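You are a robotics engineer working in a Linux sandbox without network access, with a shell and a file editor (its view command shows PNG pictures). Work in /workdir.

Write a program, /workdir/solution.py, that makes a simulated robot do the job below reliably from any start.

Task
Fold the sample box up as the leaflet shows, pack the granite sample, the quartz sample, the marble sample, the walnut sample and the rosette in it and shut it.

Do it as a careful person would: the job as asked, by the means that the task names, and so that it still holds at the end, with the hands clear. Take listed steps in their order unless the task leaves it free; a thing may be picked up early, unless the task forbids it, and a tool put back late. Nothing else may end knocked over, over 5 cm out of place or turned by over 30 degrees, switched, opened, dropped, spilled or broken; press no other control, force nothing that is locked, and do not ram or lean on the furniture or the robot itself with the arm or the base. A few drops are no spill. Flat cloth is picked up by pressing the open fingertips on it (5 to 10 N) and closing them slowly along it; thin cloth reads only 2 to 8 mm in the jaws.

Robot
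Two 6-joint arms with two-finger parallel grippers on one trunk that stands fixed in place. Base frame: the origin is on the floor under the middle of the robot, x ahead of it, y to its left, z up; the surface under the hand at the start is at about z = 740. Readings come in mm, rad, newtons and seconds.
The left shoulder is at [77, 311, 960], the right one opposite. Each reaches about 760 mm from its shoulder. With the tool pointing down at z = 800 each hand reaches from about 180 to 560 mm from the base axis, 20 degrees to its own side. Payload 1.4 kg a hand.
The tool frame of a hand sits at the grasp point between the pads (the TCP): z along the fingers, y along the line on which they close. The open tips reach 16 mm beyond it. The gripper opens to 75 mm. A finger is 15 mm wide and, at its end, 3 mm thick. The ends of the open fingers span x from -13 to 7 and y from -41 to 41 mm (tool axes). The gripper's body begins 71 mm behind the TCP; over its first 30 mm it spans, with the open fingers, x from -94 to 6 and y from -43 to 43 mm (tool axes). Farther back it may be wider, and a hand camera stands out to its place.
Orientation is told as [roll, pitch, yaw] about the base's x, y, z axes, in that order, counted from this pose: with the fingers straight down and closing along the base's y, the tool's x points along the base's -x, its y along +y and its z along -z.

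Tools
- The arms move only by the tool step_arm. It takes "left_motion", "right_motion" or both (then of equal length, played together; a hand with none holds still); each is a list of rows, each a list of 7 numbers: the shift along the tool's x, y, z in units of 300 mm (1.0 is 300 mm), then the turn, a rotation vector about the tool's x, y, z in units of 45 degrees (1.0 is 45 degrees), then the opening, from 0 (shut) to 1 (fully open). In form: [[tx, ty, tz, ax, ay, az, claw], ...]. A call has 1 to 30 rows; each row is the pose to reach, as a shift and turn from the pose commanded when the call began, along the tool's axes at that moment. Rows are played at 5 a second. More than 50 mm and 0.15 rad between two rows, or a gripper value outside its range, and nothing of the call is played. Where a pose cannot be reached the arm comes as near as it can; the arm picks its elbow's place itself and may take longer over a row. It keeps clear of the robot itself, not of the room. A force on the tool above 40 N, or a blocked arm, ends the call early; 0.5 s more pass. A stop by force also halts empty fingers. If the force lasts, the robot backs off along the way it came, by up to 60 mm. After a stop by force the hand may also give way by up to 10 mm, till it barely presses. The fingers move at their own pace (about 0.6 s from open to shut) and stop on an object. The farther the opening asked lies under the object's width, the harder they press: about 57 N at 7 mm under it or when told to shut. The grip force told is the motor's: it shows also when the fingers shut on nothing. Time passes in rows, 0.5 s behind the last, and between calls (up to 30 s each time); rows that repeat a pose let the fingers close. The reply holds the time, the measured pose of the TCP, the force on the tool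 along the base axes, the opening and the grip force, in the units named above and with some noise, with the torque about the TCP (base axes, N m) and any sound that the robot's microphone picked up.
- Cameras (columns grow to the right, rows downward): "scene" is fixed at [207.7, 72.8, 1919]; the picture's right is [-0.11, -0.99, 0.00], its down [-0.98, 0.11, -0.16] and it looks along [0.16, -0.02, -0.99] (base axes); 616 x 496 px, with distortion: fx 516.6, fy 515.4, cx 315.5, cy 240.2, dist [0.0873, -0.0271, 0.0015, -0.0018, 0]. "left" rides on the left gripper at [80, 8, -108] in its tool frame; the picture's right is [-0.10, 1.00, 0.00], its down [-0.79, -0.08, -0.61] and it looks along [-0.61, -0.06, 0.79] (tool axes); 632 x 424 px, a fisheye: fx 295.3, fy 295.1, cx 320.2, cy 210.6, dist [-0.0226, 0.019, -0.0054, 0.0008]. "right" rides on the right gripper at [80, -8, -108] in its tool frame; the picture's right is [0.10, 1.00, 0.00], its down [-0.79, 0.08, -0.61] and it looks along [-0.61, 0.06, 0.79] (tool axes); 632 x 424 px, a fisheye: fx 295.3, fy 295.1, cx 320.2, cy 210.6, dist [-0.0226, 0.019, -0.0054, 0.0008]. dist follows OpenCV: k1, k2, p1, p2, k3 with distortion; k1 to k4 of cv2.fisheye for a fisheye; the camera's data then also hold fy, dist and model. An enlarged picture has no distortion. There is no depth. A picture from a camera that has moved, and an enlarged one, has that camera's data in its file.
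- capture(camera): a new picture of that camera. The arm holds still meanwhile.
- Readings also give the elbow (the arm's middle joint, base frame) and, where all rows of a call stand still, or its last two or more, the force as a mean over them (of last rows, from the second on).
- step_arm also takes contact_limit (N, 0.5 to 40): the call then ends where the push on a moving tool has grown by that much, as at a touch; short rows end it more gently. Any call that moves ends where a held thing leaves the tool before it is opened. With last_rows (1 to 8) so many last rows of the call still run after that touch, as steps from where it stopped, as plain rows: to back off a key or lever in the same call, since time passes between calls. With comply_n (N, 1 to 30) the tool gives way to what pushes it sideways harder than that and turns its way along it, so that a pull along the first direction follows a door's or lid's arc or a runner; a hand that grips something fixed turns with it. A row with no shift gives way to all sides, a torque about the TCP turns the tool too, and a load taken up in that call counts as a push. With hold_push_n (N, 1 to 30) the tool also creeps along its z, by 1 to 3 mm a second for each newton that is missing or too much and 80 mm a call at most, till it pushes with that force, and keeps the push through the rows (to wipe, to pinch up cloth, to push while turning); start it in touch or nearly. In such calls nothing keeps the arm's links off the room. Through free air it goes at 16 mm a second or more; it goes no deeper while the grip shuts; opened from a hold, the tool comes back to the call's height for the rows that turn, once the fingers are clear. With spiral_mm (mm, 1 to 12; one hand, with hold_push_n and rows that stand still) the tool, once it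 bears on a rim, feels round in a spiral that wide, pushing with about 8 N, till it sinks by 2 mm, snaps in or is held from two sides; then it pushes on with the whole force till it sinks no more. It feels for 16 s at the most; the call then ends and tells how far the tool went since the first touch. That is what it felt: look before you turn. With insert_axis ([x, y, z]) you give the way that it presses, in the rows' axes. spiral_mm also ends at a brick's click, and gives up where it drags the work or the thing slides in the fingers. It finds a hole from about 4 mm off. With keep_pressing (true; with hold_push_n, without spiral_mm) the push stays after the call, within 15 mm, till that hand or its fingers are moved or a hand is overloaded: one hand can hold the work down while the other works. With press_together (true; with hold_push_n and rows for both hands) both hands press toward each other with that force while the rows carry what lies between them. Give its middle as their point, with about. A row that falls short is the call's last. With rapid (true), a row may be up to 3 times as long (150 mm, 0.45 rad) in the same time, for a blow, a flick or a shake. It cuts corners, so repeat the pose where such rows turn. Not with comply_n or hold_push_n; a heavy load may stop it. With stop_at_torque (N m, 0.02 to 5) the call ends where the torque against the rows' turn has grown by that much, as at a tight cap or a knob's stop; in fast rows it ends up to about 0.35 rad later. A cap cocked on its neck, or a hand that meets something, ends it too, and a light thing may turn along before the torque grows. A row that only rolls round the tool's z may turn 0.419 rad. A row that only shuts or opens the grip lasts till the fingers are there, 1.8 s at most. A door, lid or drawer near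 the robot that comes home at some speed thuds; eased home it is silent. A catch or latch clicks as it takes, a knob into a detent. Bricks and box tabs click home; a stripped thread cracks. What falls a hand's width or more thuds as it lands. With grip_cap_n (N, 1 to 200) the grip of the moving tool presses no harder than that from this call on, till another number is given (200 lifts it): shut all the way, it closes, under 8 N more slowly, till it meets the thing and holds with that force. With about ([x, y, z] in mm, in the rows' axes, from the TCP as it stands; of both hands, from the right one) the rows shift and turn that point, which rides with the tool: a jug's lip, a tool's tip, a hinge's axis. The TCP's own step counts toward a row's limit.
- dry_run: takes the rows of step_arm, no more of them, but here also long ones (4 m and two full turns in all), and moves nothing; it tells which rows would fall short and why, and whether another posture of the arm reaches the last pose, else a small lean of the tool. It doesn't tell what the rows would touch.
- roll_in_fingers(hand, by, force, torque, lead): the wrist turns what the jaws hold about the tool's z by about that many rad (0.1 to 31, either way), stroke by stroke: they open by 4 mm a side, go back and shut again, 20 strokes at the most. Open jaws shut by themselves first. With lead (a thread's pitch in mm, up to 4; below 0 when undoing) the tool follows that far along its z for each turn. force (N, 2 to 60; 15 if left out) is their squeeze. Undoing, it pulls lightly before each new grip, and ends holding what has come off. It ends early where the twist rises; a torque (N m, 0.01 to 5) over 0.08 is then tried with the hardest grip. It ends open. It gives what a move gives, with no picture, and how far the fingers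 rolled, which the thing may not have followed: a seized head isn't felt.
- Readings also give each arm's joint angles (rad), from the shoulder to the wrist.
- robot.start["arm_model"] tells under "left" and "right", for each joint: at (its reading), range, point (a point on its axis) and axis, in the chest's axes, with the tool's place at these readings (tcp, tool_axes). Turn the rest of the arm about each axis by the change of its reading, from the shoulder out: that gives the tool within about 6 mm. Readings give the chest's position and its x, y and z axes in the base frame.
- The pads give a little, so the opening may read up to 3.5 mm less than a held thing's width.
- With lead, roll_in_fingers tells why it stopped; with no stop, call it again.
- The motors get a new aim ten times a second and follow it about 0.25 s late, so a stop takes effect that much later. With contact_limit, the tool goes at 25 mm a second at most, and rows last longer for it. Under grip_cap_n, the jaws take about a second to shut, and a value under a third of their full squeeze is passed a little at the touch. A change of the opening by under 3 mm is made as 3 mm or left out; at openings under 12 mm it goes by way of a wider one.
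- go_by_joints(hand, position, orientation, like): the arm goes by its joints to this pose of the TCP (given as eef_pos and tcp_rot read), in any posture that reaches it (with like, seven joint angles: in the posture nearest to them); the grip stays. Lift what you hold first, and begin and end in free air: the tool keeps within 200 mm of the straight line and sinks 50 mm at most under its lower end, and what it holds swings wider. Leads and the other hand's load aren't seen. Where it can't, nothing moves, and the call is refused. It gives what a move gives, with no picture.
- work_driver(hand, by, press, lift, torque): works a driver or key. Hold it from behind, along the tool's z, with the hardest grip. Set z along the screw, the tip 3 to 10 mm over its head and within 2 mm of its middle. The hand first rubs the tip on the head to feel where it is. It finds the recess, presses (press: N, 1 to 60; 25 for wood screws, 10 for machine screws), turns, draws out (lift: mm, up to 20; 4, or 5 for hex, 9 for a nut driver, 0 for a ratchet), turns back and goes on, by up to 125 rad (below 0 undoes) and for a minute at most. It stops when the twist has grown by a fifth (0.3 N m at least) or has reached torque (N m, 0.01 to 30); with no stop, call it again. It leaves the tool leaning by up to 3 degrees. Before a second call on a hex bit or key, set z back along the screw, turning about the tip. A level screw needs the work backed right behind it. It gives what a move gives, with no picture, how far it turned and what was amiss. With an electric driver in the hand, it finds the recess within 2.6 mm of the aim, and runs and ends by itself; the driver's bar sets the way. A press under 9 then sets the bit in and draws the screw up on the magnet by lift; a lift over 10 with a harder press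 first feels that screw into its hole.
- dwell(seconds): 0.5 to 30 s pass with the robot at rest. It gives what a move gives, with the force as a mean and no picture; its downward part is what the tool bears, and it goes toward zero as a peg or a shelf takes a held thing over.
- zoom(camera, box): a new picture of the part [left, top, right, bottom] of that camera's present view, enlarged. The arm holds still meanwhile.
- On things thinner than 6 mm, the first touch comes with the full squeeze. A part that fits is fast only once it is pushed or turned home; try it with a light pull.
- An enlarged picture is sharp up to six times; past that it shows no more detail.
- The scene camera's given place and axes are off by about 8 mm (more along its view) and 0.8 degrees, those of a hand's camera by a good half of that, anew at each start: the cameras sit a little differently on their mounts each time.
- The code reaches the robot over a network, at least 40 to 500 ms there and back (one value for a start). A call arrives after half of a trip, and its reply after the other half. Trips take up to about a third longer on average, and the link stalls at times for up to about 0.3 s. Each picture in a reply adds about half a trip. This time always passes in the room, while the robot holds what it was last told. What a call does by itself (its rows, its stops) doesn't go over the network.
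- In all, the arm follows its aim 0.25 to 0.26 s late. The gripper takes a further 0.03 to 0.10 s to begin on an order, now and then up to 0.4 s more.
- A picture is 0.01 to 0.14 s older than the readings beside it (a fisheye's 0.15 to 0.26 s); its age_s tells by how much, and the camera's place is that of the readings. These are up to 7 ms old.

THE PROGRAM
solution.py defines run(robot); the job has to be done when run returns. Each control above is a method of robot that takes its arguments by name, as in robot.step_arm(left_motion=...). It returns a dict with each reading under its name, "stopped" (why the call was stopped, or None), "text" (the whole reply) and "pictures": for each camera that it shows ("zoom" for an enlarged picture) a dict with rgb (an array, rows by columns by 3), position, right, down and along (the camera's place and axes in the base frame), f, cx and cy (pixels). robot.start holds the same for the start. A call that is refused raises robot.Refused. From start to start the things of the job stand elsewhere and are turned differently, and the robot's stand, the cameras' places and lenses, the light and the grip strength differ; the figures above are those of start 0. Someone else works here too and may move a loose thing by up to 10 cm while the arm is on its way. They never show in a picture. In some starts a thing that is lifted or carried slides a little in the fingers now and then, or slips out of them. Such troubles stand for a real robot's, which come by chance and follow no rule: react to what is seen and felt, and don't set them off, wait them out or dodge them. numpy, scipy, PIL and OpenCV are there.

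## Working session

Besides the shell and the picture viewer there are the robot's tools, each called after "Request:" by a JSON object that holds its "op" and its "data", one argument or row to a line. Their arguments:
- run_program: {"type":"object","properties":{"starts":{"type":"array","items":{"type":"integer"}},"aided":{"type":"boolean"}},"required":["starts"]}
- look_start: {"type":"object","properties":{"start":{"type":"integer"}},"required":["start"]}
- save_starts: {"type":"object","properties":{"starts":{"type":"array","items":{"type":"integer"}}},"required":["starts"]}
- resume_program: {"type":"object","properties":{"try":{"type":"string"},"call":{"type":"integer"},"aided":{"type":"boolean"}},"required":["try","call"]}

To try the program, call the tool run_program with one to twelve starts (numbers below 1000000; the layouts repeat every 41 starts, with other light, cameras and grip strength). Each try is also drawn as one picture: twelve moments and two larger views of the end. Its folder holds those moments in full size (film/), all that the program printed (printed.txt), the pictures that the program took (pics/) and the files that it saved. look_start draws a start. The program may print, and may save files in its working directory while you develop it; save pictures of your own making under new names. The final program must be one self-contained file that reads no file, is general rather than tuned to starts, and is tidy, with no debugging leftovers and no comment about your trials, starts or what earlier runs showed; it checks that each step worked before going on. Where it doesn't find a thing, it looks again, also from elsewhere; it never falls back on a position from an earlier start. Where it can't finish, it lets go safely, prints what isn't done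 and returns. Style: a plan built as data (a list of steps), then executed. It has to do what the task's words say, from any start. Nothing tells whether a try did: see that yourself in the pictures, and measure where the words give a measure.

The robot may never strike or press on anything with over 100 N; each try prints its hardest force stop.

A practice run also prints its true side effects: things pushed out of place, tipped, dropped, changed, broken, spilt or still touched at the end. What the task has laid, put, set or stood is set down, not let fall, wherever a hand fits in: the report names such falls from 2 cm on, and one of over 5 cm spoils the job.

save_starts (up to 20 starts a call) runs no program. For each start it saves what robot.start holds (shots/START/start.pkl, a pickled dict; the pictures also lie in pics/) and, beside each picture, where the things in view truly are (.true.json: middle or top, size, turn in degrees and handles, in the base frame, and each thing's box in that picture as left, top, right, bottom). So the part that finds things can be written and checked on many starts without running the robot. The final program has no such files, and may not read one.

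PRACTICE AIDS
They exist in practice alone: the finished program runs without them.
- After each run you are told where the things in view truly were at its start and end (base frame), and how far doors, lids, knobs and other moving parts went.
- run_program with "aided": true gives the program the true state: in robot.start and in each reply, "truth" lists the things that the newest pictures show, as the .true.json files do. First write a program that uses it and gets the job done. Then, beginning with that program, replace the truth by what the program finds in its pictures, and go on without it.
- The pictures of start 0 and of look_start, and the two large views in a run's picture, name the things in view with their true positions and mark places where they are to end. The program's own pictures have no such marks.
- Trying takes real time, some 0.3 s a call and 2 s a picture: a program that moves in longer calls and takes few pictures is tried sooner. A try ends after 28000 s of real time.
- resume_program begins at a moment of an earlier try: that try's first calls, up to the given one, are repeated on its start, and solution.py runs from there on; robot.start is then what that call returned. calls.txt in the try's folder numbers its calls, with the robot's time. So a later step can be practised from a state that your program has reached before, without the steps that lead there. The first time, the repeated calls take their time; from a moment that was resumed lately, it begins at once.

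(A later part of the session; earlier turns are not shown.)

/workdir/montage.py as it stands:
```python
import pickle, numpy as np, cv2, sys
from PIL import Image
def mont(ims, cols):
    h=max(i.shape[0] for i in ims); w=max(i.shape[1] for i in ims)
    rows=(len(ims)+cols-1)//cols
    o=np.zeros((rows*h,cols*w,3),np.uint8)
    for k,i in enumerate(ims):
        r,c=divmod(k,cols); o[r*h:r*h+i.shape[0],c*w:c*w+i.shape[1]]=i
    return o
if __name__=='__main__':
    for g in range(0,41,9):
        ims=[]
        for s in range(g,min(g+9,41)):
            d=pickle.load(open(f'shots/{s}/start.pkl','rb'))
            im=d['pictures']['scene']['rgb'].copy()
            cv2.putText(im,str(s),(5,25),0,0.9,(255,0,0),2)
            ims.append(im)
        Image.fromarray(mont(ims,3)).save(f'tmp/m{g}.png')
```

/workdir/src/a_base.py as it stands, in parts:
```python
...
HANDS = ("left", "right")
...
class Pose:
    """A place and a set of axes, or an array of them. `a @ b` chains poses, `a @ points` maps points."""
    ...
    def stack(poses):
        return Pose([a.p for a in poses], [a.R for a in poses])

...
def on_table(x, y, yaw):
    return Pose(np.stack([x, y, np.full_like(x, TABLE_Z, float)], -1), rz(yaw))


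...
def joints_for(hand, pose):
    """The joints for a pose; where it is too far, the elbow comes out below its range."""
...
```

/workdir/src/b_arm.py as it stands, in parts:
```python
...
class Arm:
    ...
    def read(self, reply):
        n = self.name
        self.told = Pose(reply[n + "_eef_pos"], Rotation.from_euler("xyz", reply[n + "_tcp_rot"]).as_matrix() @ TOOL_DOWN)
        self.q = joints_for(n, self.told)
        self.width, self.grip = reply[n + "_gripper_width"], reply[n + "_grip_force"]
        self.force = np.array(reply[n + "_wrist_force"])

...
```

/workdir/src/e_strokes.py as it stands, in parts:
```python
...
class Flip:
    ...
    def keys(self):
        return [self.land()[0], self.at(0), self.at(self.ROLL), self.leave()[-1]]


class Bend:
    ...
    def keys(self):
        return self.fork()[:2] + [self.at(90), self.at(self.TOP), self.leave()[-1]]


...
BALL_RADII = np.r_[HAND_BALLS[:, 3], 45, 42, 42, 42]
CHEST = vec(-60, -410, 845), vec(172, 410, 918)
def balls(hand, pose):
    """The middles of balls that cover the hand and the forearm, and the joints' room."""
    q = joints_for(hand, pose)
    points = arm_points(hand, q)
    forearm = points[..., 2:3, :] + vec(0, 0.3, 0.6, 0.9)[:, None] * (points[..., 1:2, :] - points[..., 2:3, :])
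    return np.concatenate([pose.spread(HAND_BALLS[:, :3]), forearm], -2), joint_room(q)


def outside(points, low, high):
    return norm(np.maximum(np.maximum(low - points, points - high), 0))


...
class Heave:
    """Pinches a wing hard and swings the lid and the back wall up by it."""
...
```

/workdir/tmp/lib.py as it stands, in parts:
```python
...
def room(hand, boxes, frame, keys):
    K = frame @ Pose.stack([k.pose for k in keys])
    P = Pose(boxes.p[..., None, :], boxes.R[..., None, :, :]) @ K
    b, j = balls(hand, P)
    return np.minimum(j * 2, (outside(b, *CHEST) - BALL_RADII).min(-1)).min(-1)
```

```bash
cd /workdir && cat src/dev.py; cat mk.sh; cat tmp/lib.py; cat show.py
```

```text
# ---- development helpers
import pickle, os, time
np.set_printoptions(precision=1, suppress=True, linewidth=200)
SHORT = {'right side': 'RS', 'left side': 'LS', 'right front ear': 'RFE', 'left front ear': 'LFE', 'right back ear': 'RBE', 'left back ear': 'LBE',
         'front wall': 'FW', 'wall top': 'WT', 'inner wall': 'IW', 'back wall': 'BW', 'lid': 'LID', 'lid flap': 'FLAP', 'right lid wing': 'RW', 'left lid wing': 'LW'}
def truth_box(reply):
    for t in reply.get('truth', []):
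        if t['name'] == 'sample box':
            return Pose([*t['centre'][:2], TABLE_Z], rz(t['yaw']))
def truth_line(reply):
    o = []
    for t in reply.get('truth', []):
        n = t['name'][11:]
        if t['name'] == 'sample box': o.insert(0, 'box %s y%d t%s' % ([int(c) for c in t['centre']], t['yaw'], t['tilt']))
        elif n in SHORT and abs(t['now']) > 0.6: o.append('%s=%.0f' % (SHORT[n], t['now']))
    return ' '.join(o)
class Counter:
    def __init__(self, robot, n=0):
        self._r, self.n, self.start, self.Refused = robot, n, robot.start, robot.Refused
    def __getattr__(self, name):
        def call(**kw):
            try:
                r = getattr(self._r, name)(**kw)
            finally:
                self.n += 1
            self.last = r
            odd = [l for l in r['text'].split('\n') if name in ('step_arm', 'go_by_joints', 'dwell') and not l.startswith(('time_s', 'left_', 'right_', 'chest ')) and 'joints allow a turn' not in l and 'stops so far' not in l]
            if odd or r['stopped']: print('  <%d %s: %s | %s>' % (self.n, name, r['stopped'], ' / '.join(odd)[:400]))
            return r
        return call
class _P(pickle.Pickler):
    def persistent_id(self, o):
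        if isinstance(o, Counter): return 'robot'
        if (isinstance(o, type) or callable(o)) and globals().get(getattr(o, '__name__', '')) is o and getattr(o, '__module__', '') == __name__: return o.__name__
def save_state(robot, note, *things):
    _P(open('state_%d.pkl' % robot.n, 'wb')).dump(things)
    print('[state %d] %s' % (robot.n, note))
def load_state(robot, run, call):
    robot = Counter(robot, call)
    class U(pickle.Unpickler):
        def persistent_load(self, i): return robot if i == 'robot' else globals()[i]
    return (robot,) + U(open('/workdir/runs/%s/state_%d.pkl' % (run, call), 'rb')).load()
def snap(body, note='', size=400, at=(0, 0, 20)):
    v, B = body.scene, body.B
    u = v.project(B @ vec(*at)); w = size * v.focal[0] / np.linalg.norm(B.p - v.pose.p) / 2
    r = body.robot.zoom(camera='scene', box=[float(np.clip(c, 0, m)) for c, m in zip((u[0] - w, u[1] - w * .8, u[0] + w, u[1] + w * .8), (616, 496, 616, 496))])
    print('#%d %s: %s' % (body.robot.n, note, truth_line(r)))
    use_truth(body, r)
    return r
def use_truth(body, r):
    T = {t['name']: t for t in r['truth']}
    body.now = getattr(body, 'now', {})
    body.now.update({n[11:]: t['now'] for n, t in T.items() if 'now' in t})
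    if 'sample box' not in T: return
    a, b = [(0, 0)], [T['sample box']['centre'][:2]]
    for n in ('right side', 'left side', 'front wall', 'back wall'):
        if 'sample box ' + n in T: a.append(PANELS[n].crease[:2]); b.append(T['sample box ' + n]['pivot'][:2])
    a, b = np.array(a, float), np.array(b, float)
    yaw = T['sample box']['yaw']
    if len(a) >= 4:
        za, zb = (a - a.mean(0)) @ (1, 1j), (b - b.mean(0)) @ (1, 1j)
        yaw = yaw + 0.7 * wrap(np.degrees(np.angle((zb * za.conj()).sum())) - yaw)
    p = b.mean(0) - rz(yaw)[:2, :2] @ a.mean(0)
    body.B = getattr(body, 'fix', Pose()) @ on_table(p[0], p[1], yaw)
def tip(body, F, h, point=(0, 0, 16)):
    a = body.arms[h]
    return '%s tip %s goal %s F %s w %.1f g %.0f' % (h[0], F.inv() @ (a.pose @ point), F.inv() @ (a.goal @ point), F.R.T @ a.force, a.width, a.grip)
PARK = {'left': Pose((230, 470, 960), TOOL_DOWN), 'right': Pose((230, -470, 960), TOOL_DOWN)}
def travel(body, hand, goal, gap=None, height=870):
    arm = body.arms[hand]
    lifted = lambda P: arm.solve(P.shifted(UP * max(0, height - P.p[2])))
    stop = body.move({hand: body.swing(hand, [lifted(arm.goal), lifted(goal), arm.solve(goal)], gap) + [To(rows=1)]}, rapid=True)
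    arm.sync()
    return stop
def park(body, *hands):
    for h in hands or HANDS: travel(body, h, PARK[h])
def dev_calibrate(body, blank):
    shots = []
    park(body)
    for h in HANDS:
        arm = body.arms[h]
        c = blank.p
        az = np.degrees(np.arctan2(c[1] - SHOULDER[h][1], c[0] - 60))
        for roll, pitch, spin, dist in ((0, -5, 0, 300), (-25, -10, 30, 230), (25, -20, 80, 260), (-20, 10, 95, 300), (0, -30, 0, 280), (25, -10, -30, 230), (20, 10, -95, 300), (-25, -20, -80, 260)):
            R = rz(az) @ rx(roll) @ ry(pitch) @ rz(spin) @ TOOL_DOWN
            best = None
            for k in range(8):
                d = R @ unit([-0.45, 0, 0.89])
                cam = c - d * dist - rz(az) @ vec(20 * k, 0, 0)
                P = Pose(cam - R @ vec(80, 0, -108), R)
                P.p[2] = max(P.p[2], 830)
                if joint_room(arm.solve(P)) > 3: best = P; break
            if best is None: continue
            travel(body, h, best); body.wait(0.5)
            seen, H, n = fit_blank(log_look(body, h, 'cal'), blank)
            if n > 60: shots.append((h, arm.q.copy(), seen, H))
        park(body, h)
    place, miss = calibrate(body.arms, shots, blank)
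    print('cal', len(shots), miss, place.p, place.yaw(), [a.offset for a in body.arms.values()])
    return place
def log_look(body, h, note=''):
    v = body.look(h); r = body.robot.last; a = body.arms[h]
    if note != 'cal':
        use_truth(body, r); print('#%d %s %s: %s' % (body.robot.n, h, note, truth_line(r)))
    pickle.dump(dict(picture=r['pictures'][h], pose=(v.pose.p, v.pose.R), q=a.q, width=a.width, hand=h, note=note, truth=r['truth'], now=dict(getattr(body, 'now', {})),
                     B=(body.B.p, body.B.R), tools={k: (b.pose.p, b.pose.R, b.width) for k, b in body.arms.items()}), open('look_%03d.pkl' % body.robot.n, 'wb'))
    return v
def hzoom(body, h, point=(0, 0, 16), w=150, note=''):
    a = body.arms[h]
    c = a.mount.inv() @ vec(*point); r = np.hypot(c[0], c[1]); u = vec(320.2, 210.6) + 295.3 * np.arctan2(r, c[2]) * c[:2] / r
    r = body.robot.zoom(camera=h, box=[float(np.clip(c, 0, m)) for c, m in zip((u[0] - w, u[1] - w * .67, u[0] + w, u[1] + w * .67), (632, 424, 632, 424))])
    print('#%d %s: %s' % (body.robot.n, note, truth_line(r))); use_truth(body, r)
def room_of(h, frame, keys):
    b, j = balls(h, frame @ Pose.stack([k.pose for k in keys]))
    return np.minimum(j * 2, (outside(b, *CHEST) - BALL_RADII).min(-1)).min(-1), b
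def choose(options, other=None):
    """options: (cost, hand, frame, keys, thing)"""
    scored = []
    for cost, h, frame, keys, thing in options:
        r, b = room_of(h, frame, keys)
        if other is not None: r = min(r, apart(b[:, None], other).min() / 2)
        scored.append((min(r, 25) - cost, r, h, thing, b))
    best = max(scored, key=lambda s: s[0])
    print('chose', best[2], best[3] if isinstance(best[3], tuple) else '', 'room %.0f' % best[1])
    return best[2:]
def hold(body, h, places, toward, other=None, press=18):
    holds = [(abs(l - 25) / 5 + abs(t) / 10, Hold(p, c, l, toward + t), (p, c, l, t)) for p in places for c in range(0, 360, 30) for l in (10, 25, 35) for t in (-30, 0, 30)]
    holds = {k[2]: k for k in holds}
    _, k, b = choose([(c, h, body.B, H.keys(), k) for c, H, k in holds.values()], other)
    H = holds[k][1]
    travel(body, h, body.B @ H.at(80).pose, 0)
    body.move({h: H.land(press)}, body.B, grip_cap_n=200)
    return H
def flip(body, name, width, hands=HANDS, alongs=(-45, 0, 45), behind=4.0, steps=(0, 17, 34), enough=13):
    for attempt in range(4):
        rest = max(body.now[name], 0)
        if rest >= enough: return True
        h, (along, side, tilt), _ = choose([(abs(t) / 2 + abs(a) / 30, h, body.B @ PANELS[name].frame(a), Flip(width, s, t, rest, behind).keys(), (a, s, t)) for h in hands for a in alongs for s in (1, -1) for t in (-15, 0, 15)])
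        f, arm = Flip(width, side, tilt, rest, behind), body.arms[h]
        if norm(body.arms[OTHER[h]].goal.p - PARK[OTHER[h]].p) > 30: park(body, OTHER[h])
        if not attempt:
            travel(body, h, body.B @ PANELS[name].frame(along) @ f.land()[0].pose.shifted(40 * UP), f.land()[0].gap)
            log_look(body, h, 'hover')
        H = body.B @ PANELS[name].frame(along)
        body.move({h: f.land()}, H, grip_cap_n=200)
        body.move({h: [To(gap=0)]}, grip_cap_n=f.SQUEEZE)
        off = f.span - 1 - arm.width
        print('set', tip(body, H, h), 'off %.1f' % off)
        f.pin[0] += np.clip(off, -6, 6); f.span -= np.clip(off, -6, 6)
        for k, (a, b) in enumerate(zip(steps, steps[1:])):
            body.move({h: f.roll(a, b)}, H, grip_cap_n=f.SQUEEZE + (k + 1) % 2)
            print('   ', b, tip(body, H, h), 'give', GIVE * joint_torques(h, arm.q, arm.push))
        body.move({h: f.leave()}, H, grip_cap_n=200)
        log_look(body, h, 'flipped')
    return body.now[name] >= enough
def bend(body, name, width, hands=HANDS, alongs=(-45, 0, 45), holds=(), shots=True, strip=0.0):
    rest = body.now[name]
    h, (along, side, tilt, lean), _ = choose([(abs(t) / 3 + abs(a) / 30 + abs(l - 15) / 2, h, body.B @ PANELS[name].frame(a), Bend(width, s, t, rest, l, strip).keys(), (a, s, t, l)) for h in hands for a in alongs for s in (1, -1) for t in (-15, 0, 15, 30) for l in (15, 8)])
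    f, arm = Bend(width, side, tilt, rest, lean, strip), body.arms[h]
    if norm(body.arms[OTHER[h]].goal.p - PARK[OTHER[h]].p) > 30: park(body, OTHER[h])
    H = body.B @ PANELS[name].frame(along)
    travel(body, h, H @ f.fork()[0].pose, f.fork()[0].gap, 820)
    body.move({h: f.fork() + f.bend() + [To(rows=2)]}, H, grip_cap_n=200)
    print('over', tip(body, H, h))
    if shots: hzoom(body, h, note='over')
    for t in holds: body.wait(t)
    body.move({h: f.leave()}, H)
    log_look(body, h, 'bent')
def carry(body, goal, names=('right side', 'left side'), hands=HANDS):
    B = body.B
    opts = []
    for name in names:
        rest = body.now[name]
        if rest < 40: continue
        for h in hands:
            for a in (-45, 0, 45):
                for s in (1, -1):
                    for t in (-15, 0, 15, 30):
                        for l in (20, 0, -15):
                            f = Bend(51.3, s, t, rest, l); F = PANELS[name].frame(a)
                            ks = [k.placed(b @ F) for b in (B, B.towards(goal, 0.5), goal) for k in (f.at(90 - f.lean), f.at(90 - f.lean, 0, (0, 0, 40)))]
                            opts.append((abs(t) / 3 + abs(a) / 30 + abs(l - 20) / 6, h, Pose(), ks, (name, a, s, t, l)))
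    h, (name, a, s, t, l), _ = choose(opts)
    if norm(body.arms[OTHER[h]].goal.p - PARK[OTHER[h]].p) > 30: park(body, OTHER[h])
    f = Bend(51.3, s, t, body.now[name], l); F = PANELS[name].frame(a); g = 90 - f.lean
    travel(body, h, B @ F @ f.fork()[0].pose, f.fork()[0].gap + 12, 820)
    way = [k.placed(B @ F) for k in f.fork() + [f.at(g, -2, rows=2), f.at(g, -3)]]
    way += [f.at(g, -3, (0, 0, 2)).placed(B.towards(goal, k / 4) @ F) for k in range(5)]
    way += [k.placed(goal @ F) for k in (f.at(g, -3, rows=2), f.at(f.rest, rows=4), f.at(f.rest, 24, (8, 0, 0), rows=2), f.at(f.rest, 24, (8, 0, 45)))]
    body.move({h: way}, grip_cap_n=200)
    log_look(body, h, 'carried'); print('  box', body.B.p, body.B.yaw(), 'wanted', goal.p, goal.yaw())
def twist(body, side, end, hands=HANDS):
    name = side + ' side'; F = body.B @ PANELS[name].frame(); e = SIDES[side] * (1 if end == 'back' else -1); rest = body.now[name]
    h, (s, t, w), _ = choose([(abs(t) / 3 + abs(w - 80) / 5, h, F, Twist(e, s, t, w, rest).keys(), (s, t, w)) for h in hands for s in (1, -1) for t in (-15, 0, 15) for w in (70, 80, 90)])
    if norm(body.arms[OTHER[h]].goal.p - PARK[OTHER[h]].p) > 30: park(body, OTHER[h])
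    f = Twist(e, s, t, w, rest)
    travel(body, h, F @ f.fork()[0].pose, 40, 840)
    log_look(body, h, 'hover')
    body.move({h: f.fork() + f.turn()}, F, grip_cap_n=200)
    hzoom(body, h, note='twisted')
    body.move({h: f.leave()}, F)
    log_look(body, h, side + ' ' + end + ' ear')
def pinches(body, names, hands=HANDS, angle=None):
    out = []
    for name in names:
        rest = body.now[name]
        for h in hands:
            for a in (-50, 0, 50):
                for s in (1, -1):
                    for t in (-15, 0, 15, 30):
                        p = Pinch(s, t, rest, angle or max(rest, 80), 3.4 * (name == 'front wall'))
                        out.append((abs(t) / 3 + abs(a) / 30, h, PANELS[name].frame(a), p))
    return out
def grab(body, names, hands=HANDS, other=None, press=15, angle=None):
    h, (F, p), _ = choose([(c, h, body.B @ F, p.keys(), [F, p]) for c, h, F, p in pinches(body, names, hands, angle)], other)
    F = body.B @ F
    travel(body, h, F @ p.land()[0].pose, 40, 860)
    body.move({h: p.land(press)}, F, grip_cap_n=200)
    print('grab', tip(body, F, h))
    return lambda: body.move({h: p.leave()}, F)
def carry2(body, goal, names):
    B = body.B
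    h, (F, p), _ = choose([(c, h, Pose(), [k.placed(b @ F) for b in (B, B.towards(goal, 0.5), goal) for k in p.keys()], [F, p]) for c, h, F, p in pinches(body, names)])
    if norm(body.arms[OTHER[h]].goal.p - PARK[OTHER[h]].p) > 30: park(body, OTHER[h])
    travel(body, h, B @ F @ p.land()[0].pose, 40, 860)
    way = [k.placed(B @ F) for k in p.land()] + [p.at(height=2).placed(B.towards(goal, k / 6) @ F) for k in range(7)] + [k.placed(goal @ F) for k in [p.at(rows=3)] + p.leave()]
    body.move({h: way}, grip_cap_n=200)
    log_look(body, h, 'carried'); print('  box', body.B.p, body.B.yaw(), 'wanted', goal.p, goal.yaw())
def twist2(body, side, end, holders):
    name = side + ' side'; F = body.B @ PANELS[name].frame(); e = SIDES[side] * (1 if end == 'back' else -1); rest = body.now[name]
    h, (s, t, w), b = choose([(abs(t) / 3, h, F, Twist(e, s, t, w, rest).keys(), (s, t, w)) for h in HANDS for s in (1, -1) for t in (-15, 0, 15) for w in (max(rest, 80),)])
    park(body, h)
    H = hold(body, OTHER[h], [(x, y) for x in (-40, 0, 40) for y in (-30, 0)], -90, b); B0 = body.B
    free = lambda: body.move({OTHER[h]: H.leave()}, B0)
    f = Twist(e, s, t, w, rest); F = body.B @ PANELS[name].frame()
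    travel(body, h, F @ f.fork()[0].pose, 40, 860)
    log_look(body, h, 'hover')
    body.move({h: f.fork() + f.turn()}, F, grip_cap_n=200)
    body.wait(3)
    hzoom(body, h, note='twisted')
    body.move({h: f.leave()}, F)
    log_look(body, h, side + ' ' + end + ' ear')
    free(); park(body)
#!/bin/bash
cd /workdir; cat src/[a-z]_*.py src/dev.py "$1" > solution.py; python3 -c "import solution"
import glob
exec(''.join(open(f).read() for f in sorted(glob.glob('/workdir/src/[a-z]_*.py'))))
np.set_printoptions(precision=1, suppress=True, linewidth=220)
def room(hand, boxes, frame, keys):
    K = frame @ Pose.stack([k.pose for k in keys])
    P = Pose(boxes.p[..., None, :], boxes.R[..., None, :, :]) @ K
    b, j = balls(hand, P)
    return np.minimum(j * 2, (outside(b, *CHEST) - BALL_RADII).min(-1)).min(-1)
import sys,glob,os
from montage import *
run=glob.glob(f'runs/{sys.argv[1]}*')[0]; cols=int(sys.argv[2]); scale=float(sys.argv[3])
allp=sorted(glob.glob(f'{run}/pics/*.png'))
calls=[l.split()[0] for l in open(f'{run}/calls.txt') if l.split()[-1] in ('capture','zoom')]
name=dict(zip(allp[::-1],calls[::-1])); by={c:f for f,c in name.items()}
a=sys.argv[4:]
if a and a[0].isdigit(): fs=[by[n] for n in a]
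elif a and a[0][0]=='-': fs=allp[int(a[0]):]
elif a: fs=sorted(glob.glob(f'{run}/'+a[0]))
else: fs=[f for f in allp if not os.path.basename(f).startswith('000')]
ims=[]
for f in fs:
    im=cv2.resize(np.array(Image.open(f).convert('RGB')),None,fx=scale,fy=scale,interpolation=cv2.INTER_AREA)
    cv2.putText(im,name.get(f,os.path.basename(f)[:-4]),(3,16),0,0.55,(255,0,0),2); ims.append(im)
Image.fromarray(mont(ims,cols)).save('tmp/a.png'); print(len(ims))
```

```bash
cd /workdir && for i in 14 16 18 20 22 25 27; do echo "== e$i"; cat exp/e$i.py; done; cat tmp/r1.py; ls runs | tail -8; ls runs/051_start39 runs/051_start39/film
```

```text
== e14
def run(robot):
    robot, body = load_state(robot, '036_start39', 141)
    F = body.B @ PANELS['front wall'].frame()
    h, (s, t), b = choose([(abs(t) / 3, 'left', F, Raise(s, t).keys(), (s, t)) for s in (1, -1) for t in (-15, 0, 15)])
    r = Raise(s, t, body.now['inner wall'])
    H = hold(body, 'right', [(x, y) for x in (-20, 0, 20) for y in (35, 50)], 90, other=b)
    log_look(body, 'right', 'holding'); print(tip(body, body.B, 'right'))
    B = body.B; F = B @ PANELS['front wall'].frame()
    travel(body, h, F @ r.fork()[0].pose, 36)
    body.move({h: r.fork() + r.lift()[:5]}, F, grip_cap_n=200)
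    print(tip(body, B, h)); hzoom(body, h, w=200)
    body.move({h: r.lift()[5:]}, F)
    print(tip(body, B, h)); hzoom(body, h, w=200)
    body.move({h: r.leave()}, F)
    log_look(body, h, 'raised')
    save_state(robot, 'raised', body)
    f = Roll(s, t, body.now['front wall']); B = body.B
    P = lambda: print(tip(body, B, h, (0, s * body.arms[h].width / 2, 16)))
    for name, way in (('land', f.land()), ('stand', f.stand()), ('100', f.over((75, 85, 100))), ('130', f.over((115, 130))), ('160', f.over((145, 160))), ('180', f.over((170, 180)))):
        body.move({h: way}, B)
        P(); hzoom(body, h, w=200, note=name)
        save_state(robot, name, body)
== e16
def right_side(body, h, name, other, press=0):
    rest = body.now[name]
    _, (a, s, t), _ = choose([(abs(t) / 3 + abs(a) / 30, h, body.B @ PANELS[name].frame(a), [Bend(51.3, s, t, rest, 10).at(x) for x in (rest, 93)], (a, s, t)) for a in (-45, 0, 45) for s in (1, -1) for t in (-15, 0, 15, 30)], other)
    f = Bend(51.3, s, t, rest, 10); F = body.B @ PANELS[name].frame(a)
    travel(body, h, F @ f.fork()[0].pose, 34, 850)
    body.move({h: [f.at(rest, 26, (3, 0, 30)), f.at(rest, 26, (0, 0, 0), speed=80), f.at(80, rows=3), f.at(80, -3), f.at(95, -3, press=press, rows=4), To(rows=3)]}, F, grip_cap_n=200)
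    return f, F
def run(robot):
    robot, body = load_state(robot, '039_start39', 166)
    h, s, t = 'left', 1, 0
    B = body.B; arm = body.arms[h]
    P = lambda: print(tip(body, B, h, (0, s * body.arms[h].width / 2, 16)))
    f = Roll(s, t, 50, lean=65)
    body.move({h: [f.at(-84, 44, 65, 60, back=(4, 0), rows=2), f.at(-84, 44, 65, 23, back=(4, 0), rows=4), f.at(-84, 44, 65, 23, back=(6, -3), lead=(0, -10), rows=4)]}, B)
    P(); hzoom(body, h, w=200, note='beak')
    other = balls(h, Pose.stack([arm.goal]))[0]
    r = body.arms['right']
    body.move({'right': [To(r.goal, loads=[]), To(r.goal.shifted(80 * UP))]})
    P(); hzoom(body, h, w=200, note='alone')
    save_state(robot, 'alone', body)
    g, F = right_side(body, 'right', 'left side', other)
    log_look(body, 'right', 'A pinched')
    body.move({'right': [g.at(90, 30, rows=3), g.at(90, 30, (0, 0, 40))]}, F)
    log_look(body, 'right', 'A free')
    save_state(robot, 'A', body)
    g, F = right_side(body, 'right', 'right side', other, 12)
    log_look(body, 'right', 'B pinched')
    P(); hzoom(body, h, w=200, note='B')
    save_state(robot, 'B', body)
== e18
def right_side(body, h, name, other, press=0, alongs=(-45, 0, 45)):
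    rest = body.now[name]
    _, (a, s, t), _ = choose([(abs(t) / 3 + abs(a) / 30, h, body.B @ PANELS[name].frame(a), [Bend(51.3, s, t, rest, 10).at(x) for x in (rest, 93)], (a, s, t)) for a in alongs for s in (1, -1) for t in (-15, 0, 15, 30)], other)
    f = Bend(51.3, s, t, rest, 10); F = body.B @ PANELS[name].frame(a)
    travel(body, h, F @ f.at(rest, 30, (14, 0, 35)).pose, 38, 850)
    for way in ([f.at(rest, 30, (12, 0, 0), speed=80)], [f.at(80, rows=3), f.at(80, -3), f.at(95, -3, press=press, rows=4), To(rows=3)]):
        body.move({h: way}, F, grip_cap_n=200); print('   ', tip(body, F, h))
    return f, F
def run(robot):
    robot, body = load_state(robot, '040_start39', 170)
    h, s, t = 'left', 1, 0
    B = body.B; arm = body.arms[h]
    P = lambda: print(tip(body, B, h, (0, s * body.arms[h].width / 2, 16)))
    f = Roll(s, t, 50, lean=65)
    other = balls(h, Pose.stack([arm.goal]))[0]
    body.move({h: [f.at(-84, 44, 65, 23, back=(7, -5), lead=(0, -15), rows=4)]}, B); P()
    g, F = right_side(body, 'right', 'left side', other)
    body.move({h: [f.at(-84, 44, 65, 23, back=(13, -8), lead=(0, -17), rows=4)]}, B); P()
    log_look(body, 'right', 'A pinched')
    body.move({'right': [g.at(90, 40, (20, 0, 0), rows=3), g.at(90, 40, (20, 0, 40))]}, F)
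    log_look(body, 'right', 'A free')
    g, F = right_side(body, 'right', 'right side', other, 8)
    log_look(body, 'right', 'B pinched')
    P(); hzoom(body, h, w=200, note='B')
    save_state(robot, 'B', body)
    for lean, gap, back, lead in ((48, 32, (12, -8), (0, -8)), (32, 33, (12, -8), (0, -6)), (18, 25, (10, -8), (0, -4)), (8, 16, (8, -8), (0, -4)), (0, 9, (4, -8), (0, -6)), (-4, 5, (0, -6), (0, -8))):
        body.move({h: [f.at(-83, 34, lean, gap, back=back, lead=lead, rows=4)]}, B, grip_cap_n=200)
        P(); hzoom(body, h, w=200, note='%d' % lean)
        save_state(robot, '', body)
== e20
def run(robot):
    robot, body = load_state(robot, '042_start39', 183)
    h, s, t = 'left', 1, 0
    B = body.B; arm = body.arms[h]
    P = lambda: print(tip(body, B, h, (0, s * body.arms[h].width / 2, 16)))
    f = Roll(s, t, 50, lean=65)
    for z, lean, gap, order, back, lead, cap in ((25, 60, 40, 40, (6, -3), (0, -3), 200), (21, 52, 36, 36, (5, -5), (0, -6), 200), (22, 42, 29, 28, (4, -5), (0, -12), 200), (24, 32, 24, 0, (2, -5), (0, -16), 40),
                                      (26, 22, 19, 0, (0, -5), (0, -20), 41), (28, 12, 14, 0, (0, -5), (0, -22), 40), (30, 2, 10, 0, (0, -5), (0, -22), 41)):
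        w = f.at(-83, z, lean, gap, back=back, lead=lead, rows=3); w.gap = order
        body.move({h: [w]}, B, grip_cap_n=cap)
        P(); hzoom(body, h, w=150, note='%d' % lean)
        save_state(robot, '', body)
    body.move({h: [To(gap=40, loads=[], rows=3)]}, grip_cap_n=200)
    P(); hzoom(body, h, w=120, note='open')
== e22
def run(robot):
    robot, body = load_state(robot, '045_start39', 203)
    h, s, t = 'left', 1, 0
    B = body.B; arm = body.arms[h]; r = body.arms['right']
    P = lambda: print(tip(body, B, h, (0, -s * body.arms[h].width / 2, 16)), '|', tip(body, B, 'right'))
    f = Roll(s, t, 50, lean=65)
    def press(x, cam, lean, toward, height, n=0, **how):
        R = upright(cam, lean, toward); c = vec(0, -4.5 * np.sign(R[2, 1]), 7)
        return To(tool(vec(x, -74, 57 + height), R, c), 0, [(n * vec(0, 0.25, -1), c)], **how)
    k = (40, -20, 58, 72)
    body.move({'right': [press(*k, -2, 12, rows=3), To(rows=2)]}, B)
    body.move({h: [f.at(-72 - 34, 16, 0, 34, lead=(-7, 0), rows=4), To(rows=2)]}, B)
    P(); hzoom(body, h, w=150, note='pushing')
    for n in (20, 28, 34):
        body.move({'right': [press(*k, -3, n, rows=3), To(rows=3)]}, B)
        P(); hzoom(body, h, w=150, note='%d' % n)
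        print(body.robot.last['text'][-200:])
    body.wait(10)
    P(); hzoom(body, 'right', w=150, note='held')
    save_state(robot, '', body)
    body.move({'right': [press(*k, 0), press(*k, 25)]}, B)
    P(); hzoom(body, h, w=120, note='unpressed')
    body.move({h: [f.at(-72 - 20, 16, 0, 60, rows=4), To(rows=2)]}, B)
    P(); hzoom(body, h, w=120, note='open')
== e25
def run(robot):
    robot, body = load_state(robot, '047_start39', 227)
    for a in body.arms.values(): a.aim_at_reading()
    body.move({h: [To(a.goal.shifted(90 * UP), loads=[])] for h, a in body.arms.items()})
    park(body); snap(body, size=600, at=(0, 80, 0))
    for name, w, al in (('right lid wing', 42.9, (-20, 0, 20)), ('left lid wing', 42.9, (-20, 0, 20)), ('lid flap', 44.3, (-30, 0, 30))):
        body.now.setdefault(name, 0)
        if flip(body, name, w, alongs=al):
            bend(body, name, w, alongs=al, holds=(4,))
        save_state(robot, name, body)
    park(body); snap(body, size=600, at=(0, 80, 0))
    save_state(robot, 'winged', body)
== e27
def run(robot):
    robot, body = load_state(robot, '049_start39', 289)
    park(body)
    carry2(body, on_table(345., -70., 175), ('right side', 'left side'))
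    name = 'left lid wing'
    if flip(body, name, 42.9, alongs=(-20, 0, 20)):
        bend(body, name, 42.9, alongs=(-20, 0, 20), holds=(4,))
    save_state(robot, name, body)
    carry2(body, on_table(380., -80., 195), ('right side', 'left side'))
    for side in ('right', 'left'):
        twist2(body, side, 'back', ('front wall',))
    save_state(robot, 'ears', body)
    B = body.B
    h, (s, t), b = choose([(abs(t) / 3, 'right', B, Heave(s, t).keys(), (s, t)) for s in (1, -1) for t in (-15, 0, 15)])
    H = hold(body, 'left', [(x, -30) for x in (-40, 0, 40)], -90, np.r_[b, balls(h, Pose.stack([B @ Stand(0, 0, 90, 30, 5).at(90, 35).pose]))[0]])
    free = lambda: body.move({'left': H.leave()}, B)
    f = Heave(s, t, body.now['lid flap'])
    travel(body, h, B @ f.fork()[0].pose, 36)
    log_look(body, h, 'hover')
    body.move({h: f.fork() + f.lift()}, B)
    print(tip(body, B, h)); hzoom(body, h, w=250, note='lifted'); log_look(body, 'left')
    body.move({h: f.leave()}, B)
    log_look(body, h, 'heaved'); log_look(body, 'left')
    save_state(robot, 'heaved', body)
    other = balls('left', Pose.stack([body.arms['left'].goal]))[0]
    _, k, _ = choose([(l / 3, h, B, Stand(c, l, 90, body.now['back wall'], body.now['lid']).keys(), (c, l, 90)) for c in (0, 180, -45, -135) for l in (0, 15)], other)
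    f = Stand(*k, body.now['back wall'], body.now['lid'])
    travel(body, h, B @ f.land()[0].pose, 0, 950)
    body.move({h: f.land() + f.push()}, B)
    print(tip(body, B, h)); log_look(body, h, 'stood'); log_look(body, 'left')
    body.move({h: f.leave()}, B)
    log_look(body, h, 'stands'); log_look(body, 'left')
    free()
    save_state(robot, 'stands', body)
exec(open('tmp/lib.py').read())
for wing in ('right','left'):
  for tilt in (25,35):
    f=Heave(wing,tilt); K=Pose.stack([k.pose for k in f.keys()])
    if wing=='right' and tilt==35: print(K.p, K.R[:,:,2], K.R[:,:,0])
    for yaw in (150,165,180,195,210,240,270):
        row=[]
        for X in (300,350,400,450):
            best=[]
            for Y in (-200,-150,-100,-50,0,50):
                r=max(room_of(h,on_table(X,Y,yaw),f.keys())[0] for h in HANDS)
                best.append('%3d'%max(r,-9))
            row.append(''.join(best))
        print(wing,tilt,yaw,' |'.join(row))
044_start39
045_start39
046_start39
047_start39
048_start39
049_start39
050_start39
051_start39
runs/051_start39:
calls.txt
film
film.png
look_294.pkl
look_296.pkl
look_302.pkl
look_308.pkl
look_311.pkl
look_316.pkl
look_323.pkl
look_331.pkl
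look_338.pkl
look_345.pkl
look_349.pkl
look_351.pkl
look_352.pkl
look_356.pkl
look_357.pkl
look_359.pkl
look_360.pkl
pics
printed.txt
solution.py
state_308.pkl
state_341.pkl
state_352.pkl
state_361.pkl

runs/051_start39/film:
00_634s.png
01_634s.png
02_673s.png
03_673s.png
04_712s.png
05_712s.png
06_750s.png
07_750s.png
08_790s.png
09_790s.png
10_810s.png
11_810s.png
```

```bash
cd /workdir && python3 show.py 051 2 1.0 -4; cat runs/051_start39/printed.txt | tail -30
```

```text
4
chose left ((-40, -30), 0, 35, 0) room 25
   sync left [1.1 1.3 7.6] [-0.2 -0.   0.2]
#316 right hover: box [383, -85, 742] y-166 t0 IW=102 FW=90 WT=77 LS=89 RFE=90 RS=89 RW=66
#321 twisted: box [383, -85, 741] y-166 t0 RBE=109 IW=102 FW=90 WT=77 LS=88 RS=88 RFE=90 RW=66
#323 right right back ear: box [383, -85, 742] y-166 t0 IW=102 FW=90 WT=77 LS=88 RBE=63 RFE=90 RS=88
chose right (-1, 0, 88.5) room 38
chose left ((0, -30), 30, 35, 0) room 24
   sync left [ 1.7  1.5 -7.1] [-0.3  0.1 -0.1]
   sync right [-5.2 -0.6  1.4] [ 0.3 -0.7 -0.7]
#331 right hover: box [392, -90, 741] y-167 t0 WT=90 IW=91 FW=90 LFE=90 LS=89 RS=89 LW=72
#336 twisted: box [392, -90, 742] y-167 t0 LBE=110 WT=94 IW=87 FW=90 LS=91 LFE=90 RS=90 RBE=63
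#338 right left back ear: box [392, -90, 741] y-167 t0 WT=94 IW=86 FW=90 LBE=64 RFE=90 LS=91 RS=90 RBE=63
   sync right [ 3.4  1.  -2.9] [ 0.9 -0.5  0.7]
[state 341] ears
chose right (-1, 0) room 22
chose left ((40, -30), 30, 35, 0) room 15
#345 right hover: box [395, -93, 741] y-167 t0 RS=90 RFE=90 WT=94 IW=87 FW=90 FLAP=70 RBE=63 LS=91
r tip [ -1.  189.5 184.8] goal [  0.  191.1 187.4] F [ 1.3  1.  -1.3] w 2.2 g 54
#348 lifted: box [397, -93, 747] y-167 t4 FLAP=45 RS=90 RFE=90 IW=86 WT=94 FW=90 LID=56 RBE=64 LS=90
#349 left : box [397, -93, 747] y-167 t4 FLAP=45 RS=90 RFE=90 IW=86 WT=94 FW=90 LID=56 RBE=64 LS=90
#351 right heaved: box [397, -93, 742] y-167 t0 RS=90 RFE=90 WT=94 IW=86 FW=90 FLAP=62 RBE=63 LS=90
#352 left : box [397, -93, 742] y-167 t0 RS=90 RFE=90 WT=94 IW=86 FW=90 FLAP=62 RBE=63 LS=90
[state 352] heaved
chose right (-45, 0, 90) room 1
r tip [  3.2  -1.4 158.2] goal [  0.    0.8 153.9] F [ 2.3  1.4 -1.4] w 0.0 g 37
#356 right stood: box [397, -93, 742] y-167 t0 RS=90 RFE=90 WT=94 IW=86 FW=90 RBE=63 LS=90 LBE=64
#357 left : box [397, -93, 742] y-167 t0 RS=90 RFE=90 WT=94 IW=86 FW=90 RBE=63 LS=90 LBE=64
#359 right stands: box [397, -93, 742] y-167 t0 RS=90 RFE=90 WT=94 IW=86 FW=90 RBE=63 LS=90 LBE=64
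#360 left : box [397, -93, 742] y-167 t0 RS=90 RFE=90 WT=94 IW=86 FW=90 RBE=63 LS=90 LBE=64
[state 361] stands
```

View /workdir/runs/051_start39/film.png

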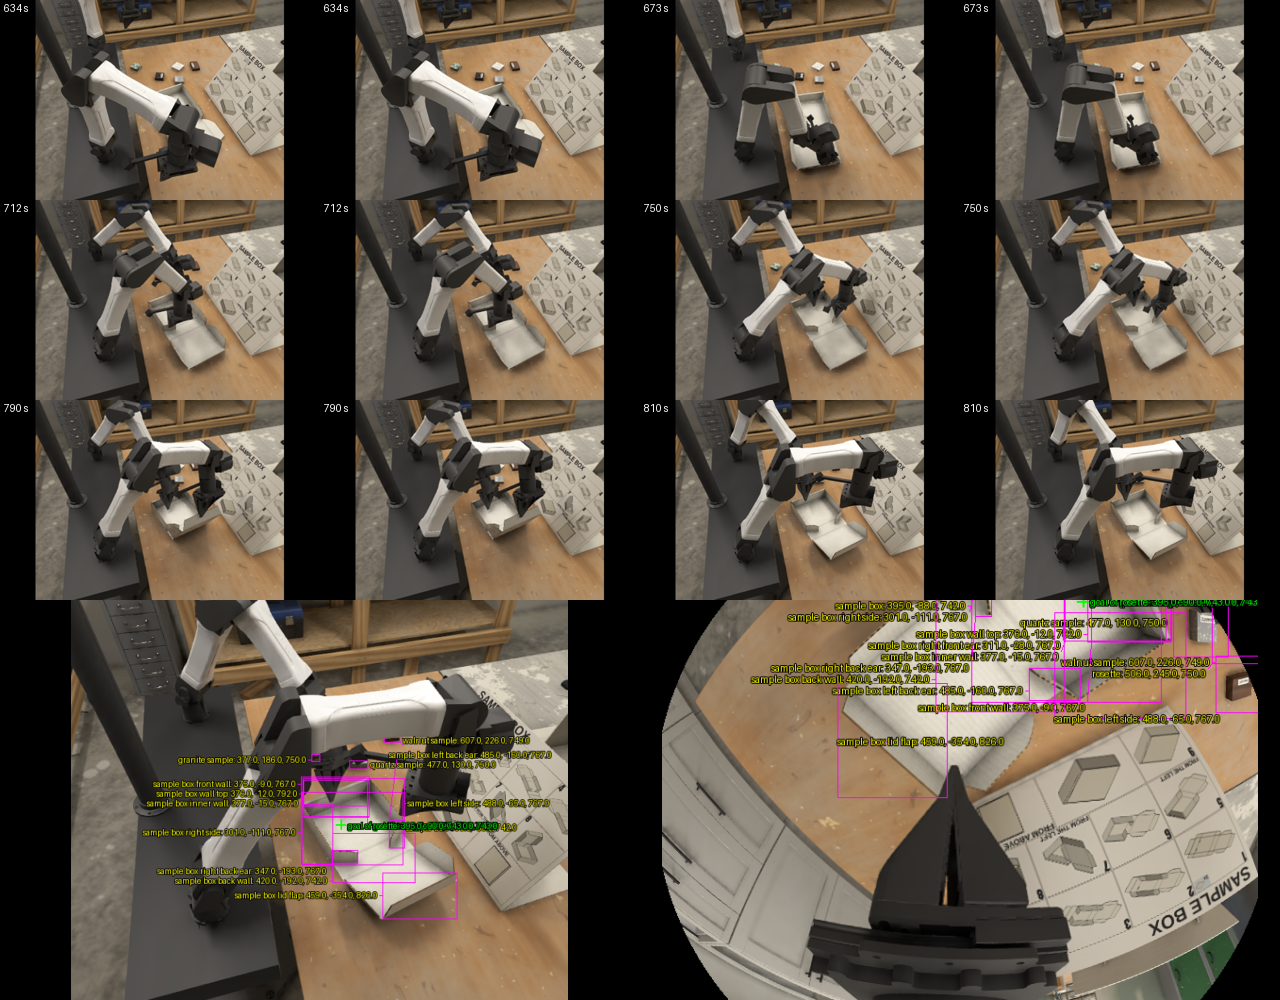

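View /workdir/tmp/a.png

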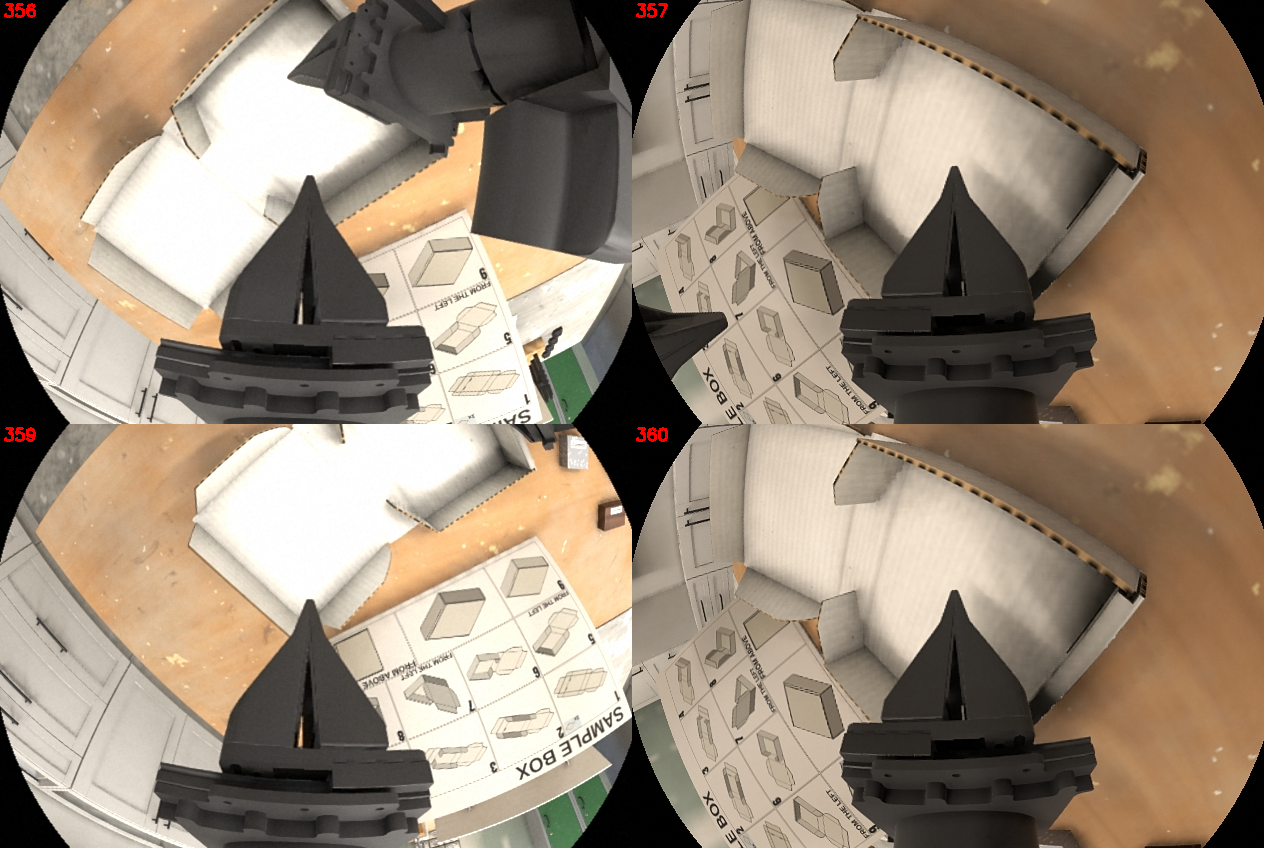

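```bash
cd /workdir
cat > tmp/r1.py <<'E'
exec(open('tmp/lib.py').read())
X,Y=np.meshgrid((300.,350,400,450),(-200.,-150,-100,-50,0,50),indexing='ij')
for wing in ('right','left'):
  for tilt in (30,45):
    f=Heave(wing,tilt); K=Pose.stack([k.pose for k in f.keys()])
    if tilt==30: print(K.p[[1,4]], K.R[[1,4],:,2], K.R[[1,4],:,0])
    for yaw in (150,180,210,240,270):
        B=on_table(X,Y,yaw+0*X)
        r=np.max([room(h,B,Pose(),f.keys()) for h in HANDS],0)
        print(wing,tilt,yaw,' |'.join(''.join('%3d'%max(v,-9) for v in row) for row in r))
E
python3 tmp/r1.py
```

```text
[[103.  243.   30.5]
 [ 97.8  51.2 162.9]] [[-0.3 -0.5 -0.8]
 [-0.2  0.9 -0.5]] [[-0.2  0.9 -0.5]
 [-0.1  0.5  0.9]]
right 30 150  -9 -9 -9 -9 -9 -9 | -9 -9 -9 -9 -9 -9 | -9 -9 -9 -9 -9 -9 | -9 -9 -9 -9 -9 -9
right 30 180  -9 -9 -9 -9 -9 -9 | -9 -9 -9 -9 -9 -9 | -9 -9 -9 -9 -9 -9 | -9 -9 -9 -9 -9 -9
right 30 210  -9 -9 -9 -9 -9 -9 | -9 -9 -9 -9 -9 -9 | -9 -9 -9 -9 -9 -9 | -9 -9 -9 -9 -9 -9
right 30 240  -9 -9 -9 -9 -9 -9 | -9 -9 -9 -9 -9 -9 | -9 -9 -9 -9 -9 -9 | -9 -9 -9 -9 -9 -9
right 30 270  -9 -9 -9 -9 -9 -9 | -9 -9 -9 -9 -9 -9 | -9 -9 -9 -9 -9 -9 | -9 -9 -9 -9 -9 -9
right 45 150  -9 -9 -9 -9 -9 -9 | -9 -9 -9 -9 -9 -9 | -9 -9 -9 -9 -9 -9 | -9 -9 -9 -9 -9 -9
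right 45 180  -9 -9 -9 -9 -9 -9 | -9 -9 -9 -9 -9 -9 | -9 -9 -9 -9 -9 -9 | -9 -9 -9 -9 -9 -9
right 45 210  -9 -9 -9 -9 -9 -9 | -9 -9 -9 -9 -9 -9 | -9 -9 -9 -9 -9 -9 | -9 -9 -9 -9 -9 -9
right 45 240  -9 -9 -9 -9 -9 -9 | -9 -9 -9 -9 -9 -9 | -9 -9 -9 -9 -9 -9 | -9 -9 -9 -9 -9 -9
right 45 270  -9 -9 -9 -9 -9 -9 | -9 -9 -9 -9 -9 -9 | -9 -9 -9 -9 -9 -9 | -9 -9 -9 -9 -9 -9
[[-103.   243.    30.5]
 [ -97.8   51.2  162.9]] [[ 0.3 -0.5 -0.8]
 [ 0.2  0.9 -0.5]] [[ 0.2  0.9 -0.5]
 [ 0.1  0.5  0.9]]
left 30 150  -9 -9 -9 -9 -9 -9 | -9 -9 -9 -9 -9 -9 | -9 -9 -9 -9 -9 -9 | -9 -9 -9 -9 -9 -9
left 30 180  -9 -9 -9 -9 -9 -9 | -9 -9 -9 -9 -9 -9 | -9 -9 -9 -9 -9 -9 | -9 -9 -9 -9 -9 -9
left 30 210  -9 -9 -9 -9 -9 -9 | -9 -9 -9 -9 -9 -9 | -9 -9 -9 -9 -9 -9 | -9 -9 -9 -9 -9 -9
left 30 240  -9 -9 -9 -9 -9 -9 | -9 -9 -9 -9 -9 -9 | -9 -9 -9 -9 -9 -9 | -9 -9 -9 -9 -9 -9
left 30 270  -9 -9 -9 -9 -9 -9 | -9 -9 -9 -9 -9 -9 | -9 -9 -9 -9 -9 -9 | -9 -9 -9 -9 -9 -9
left 45 150  -9 -9 -9 -9 -9 -9 | -9 -9 -9 -9 -9 -9 | -9 -9 -9 -9 -9 -9 | -9 -9 -9 -9 -9 -9
left 45 180  -9 -9 -9 -9 -9 -9 | -9 -9 -9 -9 -9 -9 | -9 -9 -9 -9 -9 -9 | -9 -9 -9 -9 -9 -9
left 45 210  -9 -9 -9 -9 -9 -9 | -9 -9 -9 -9 -9 -9 | -9 -9 -9 -9 -9 -9 | -9 -9 -9 -9 -9 -9
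left 45 240  -9 -9 -9 -9 -9 -9 | -9 -9 -9 -9 -9 -9 | -9 -9 -9 -9 -9 -9 | -9 -9 -9 -9 -9 -9
left 45 270  -9 -9 -9 -9 -9 -9 | -9 -9 -9 -9 -9 -9 | -9 -9 -9 -9 -9 -9 | -9 -9 -9 -9 -9 -9
```

```bash
cd /workdir && cat > tmp/r1.py <<'E'
exec(open('tmp/lib.py').read())
for wing in ('right','left'):
  for h in HANDS:
    f=Heave(wing,40); K=on_table(380.,-75.,190.)@Pose.stack([k.pose for k in f.keys()])
    b,j=balls(h,K); print(wing,h); print(np.c_[joints_for(h,K),j,(outside(b,*CHEST)-BALL_RADII).min(-1)].round())
E
python3 tmp/r1.py
```

```text
right left
[[ -74.   86. -168.  121.  -19.  171. -194.  -12.]
 [ -73.   89. -138.  117.  -20.  173. -164.   16.]
 [ -69.   78.  -49.   97.  -10. -175.  -75.   69.]
 [ -65.   45.   67.   47.   -2. -172.  -54.   58.]
 [ -59.   21.  128.  -19.    9. -173.  -55.   25.]
 [ -72.   68.    0.   90.  -14.  175.  -57.   65.]]
right right
[[ -37.   21.  127.   54.  -39. -152.  -34.   48.]
 [ -28.   25.  136.   33.  -42. -140.  -22.   58.]
 [   3.   -2.  138.   38.  -11. -102.   16.   69.]
 [  38.    4.  126.   52.   21.  -69.   36.   58.]
 [  59.   38.   98.   82.   36.  -38.    6.   25.]
 [  29.  -20.  134.   54.   11.  -87.   31.   65.]]
left left
[[ -52.   87. -251.  123.   -4. -146. -277.   20.]
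 [ -51.   89. -214.  121.   -4. -146. -239.  -29.]
 [ -49.   80. -108.   99.    1. -143. -134.   82.]
 [ -41.   75.  -20.   80.   18. -135.  -46.  126.]
 [ -31.   50.   75.   24.   41. -133.  -15.  184.]
 [ -41.   73.  -83.   98.   16. -127. -109.  124.]]
left right
[[ -10.   84.  -21.  116.  -31. -112.  -46.  162.]
 [  -7.   88.   -3.  109.  -33. -109.  -29.  160.]
 [   6.   56.   52.   81.  -10.  -89.    7.  199.]
 [  24.   67.   26.  100.   17.  -66.  -12.  170.]
 [  39.   82.  -16.  121.   36.  -38.  -42.  111.]
 [  17.   69.  -11.  113.    4.  -69.  -37.  181.]]
```

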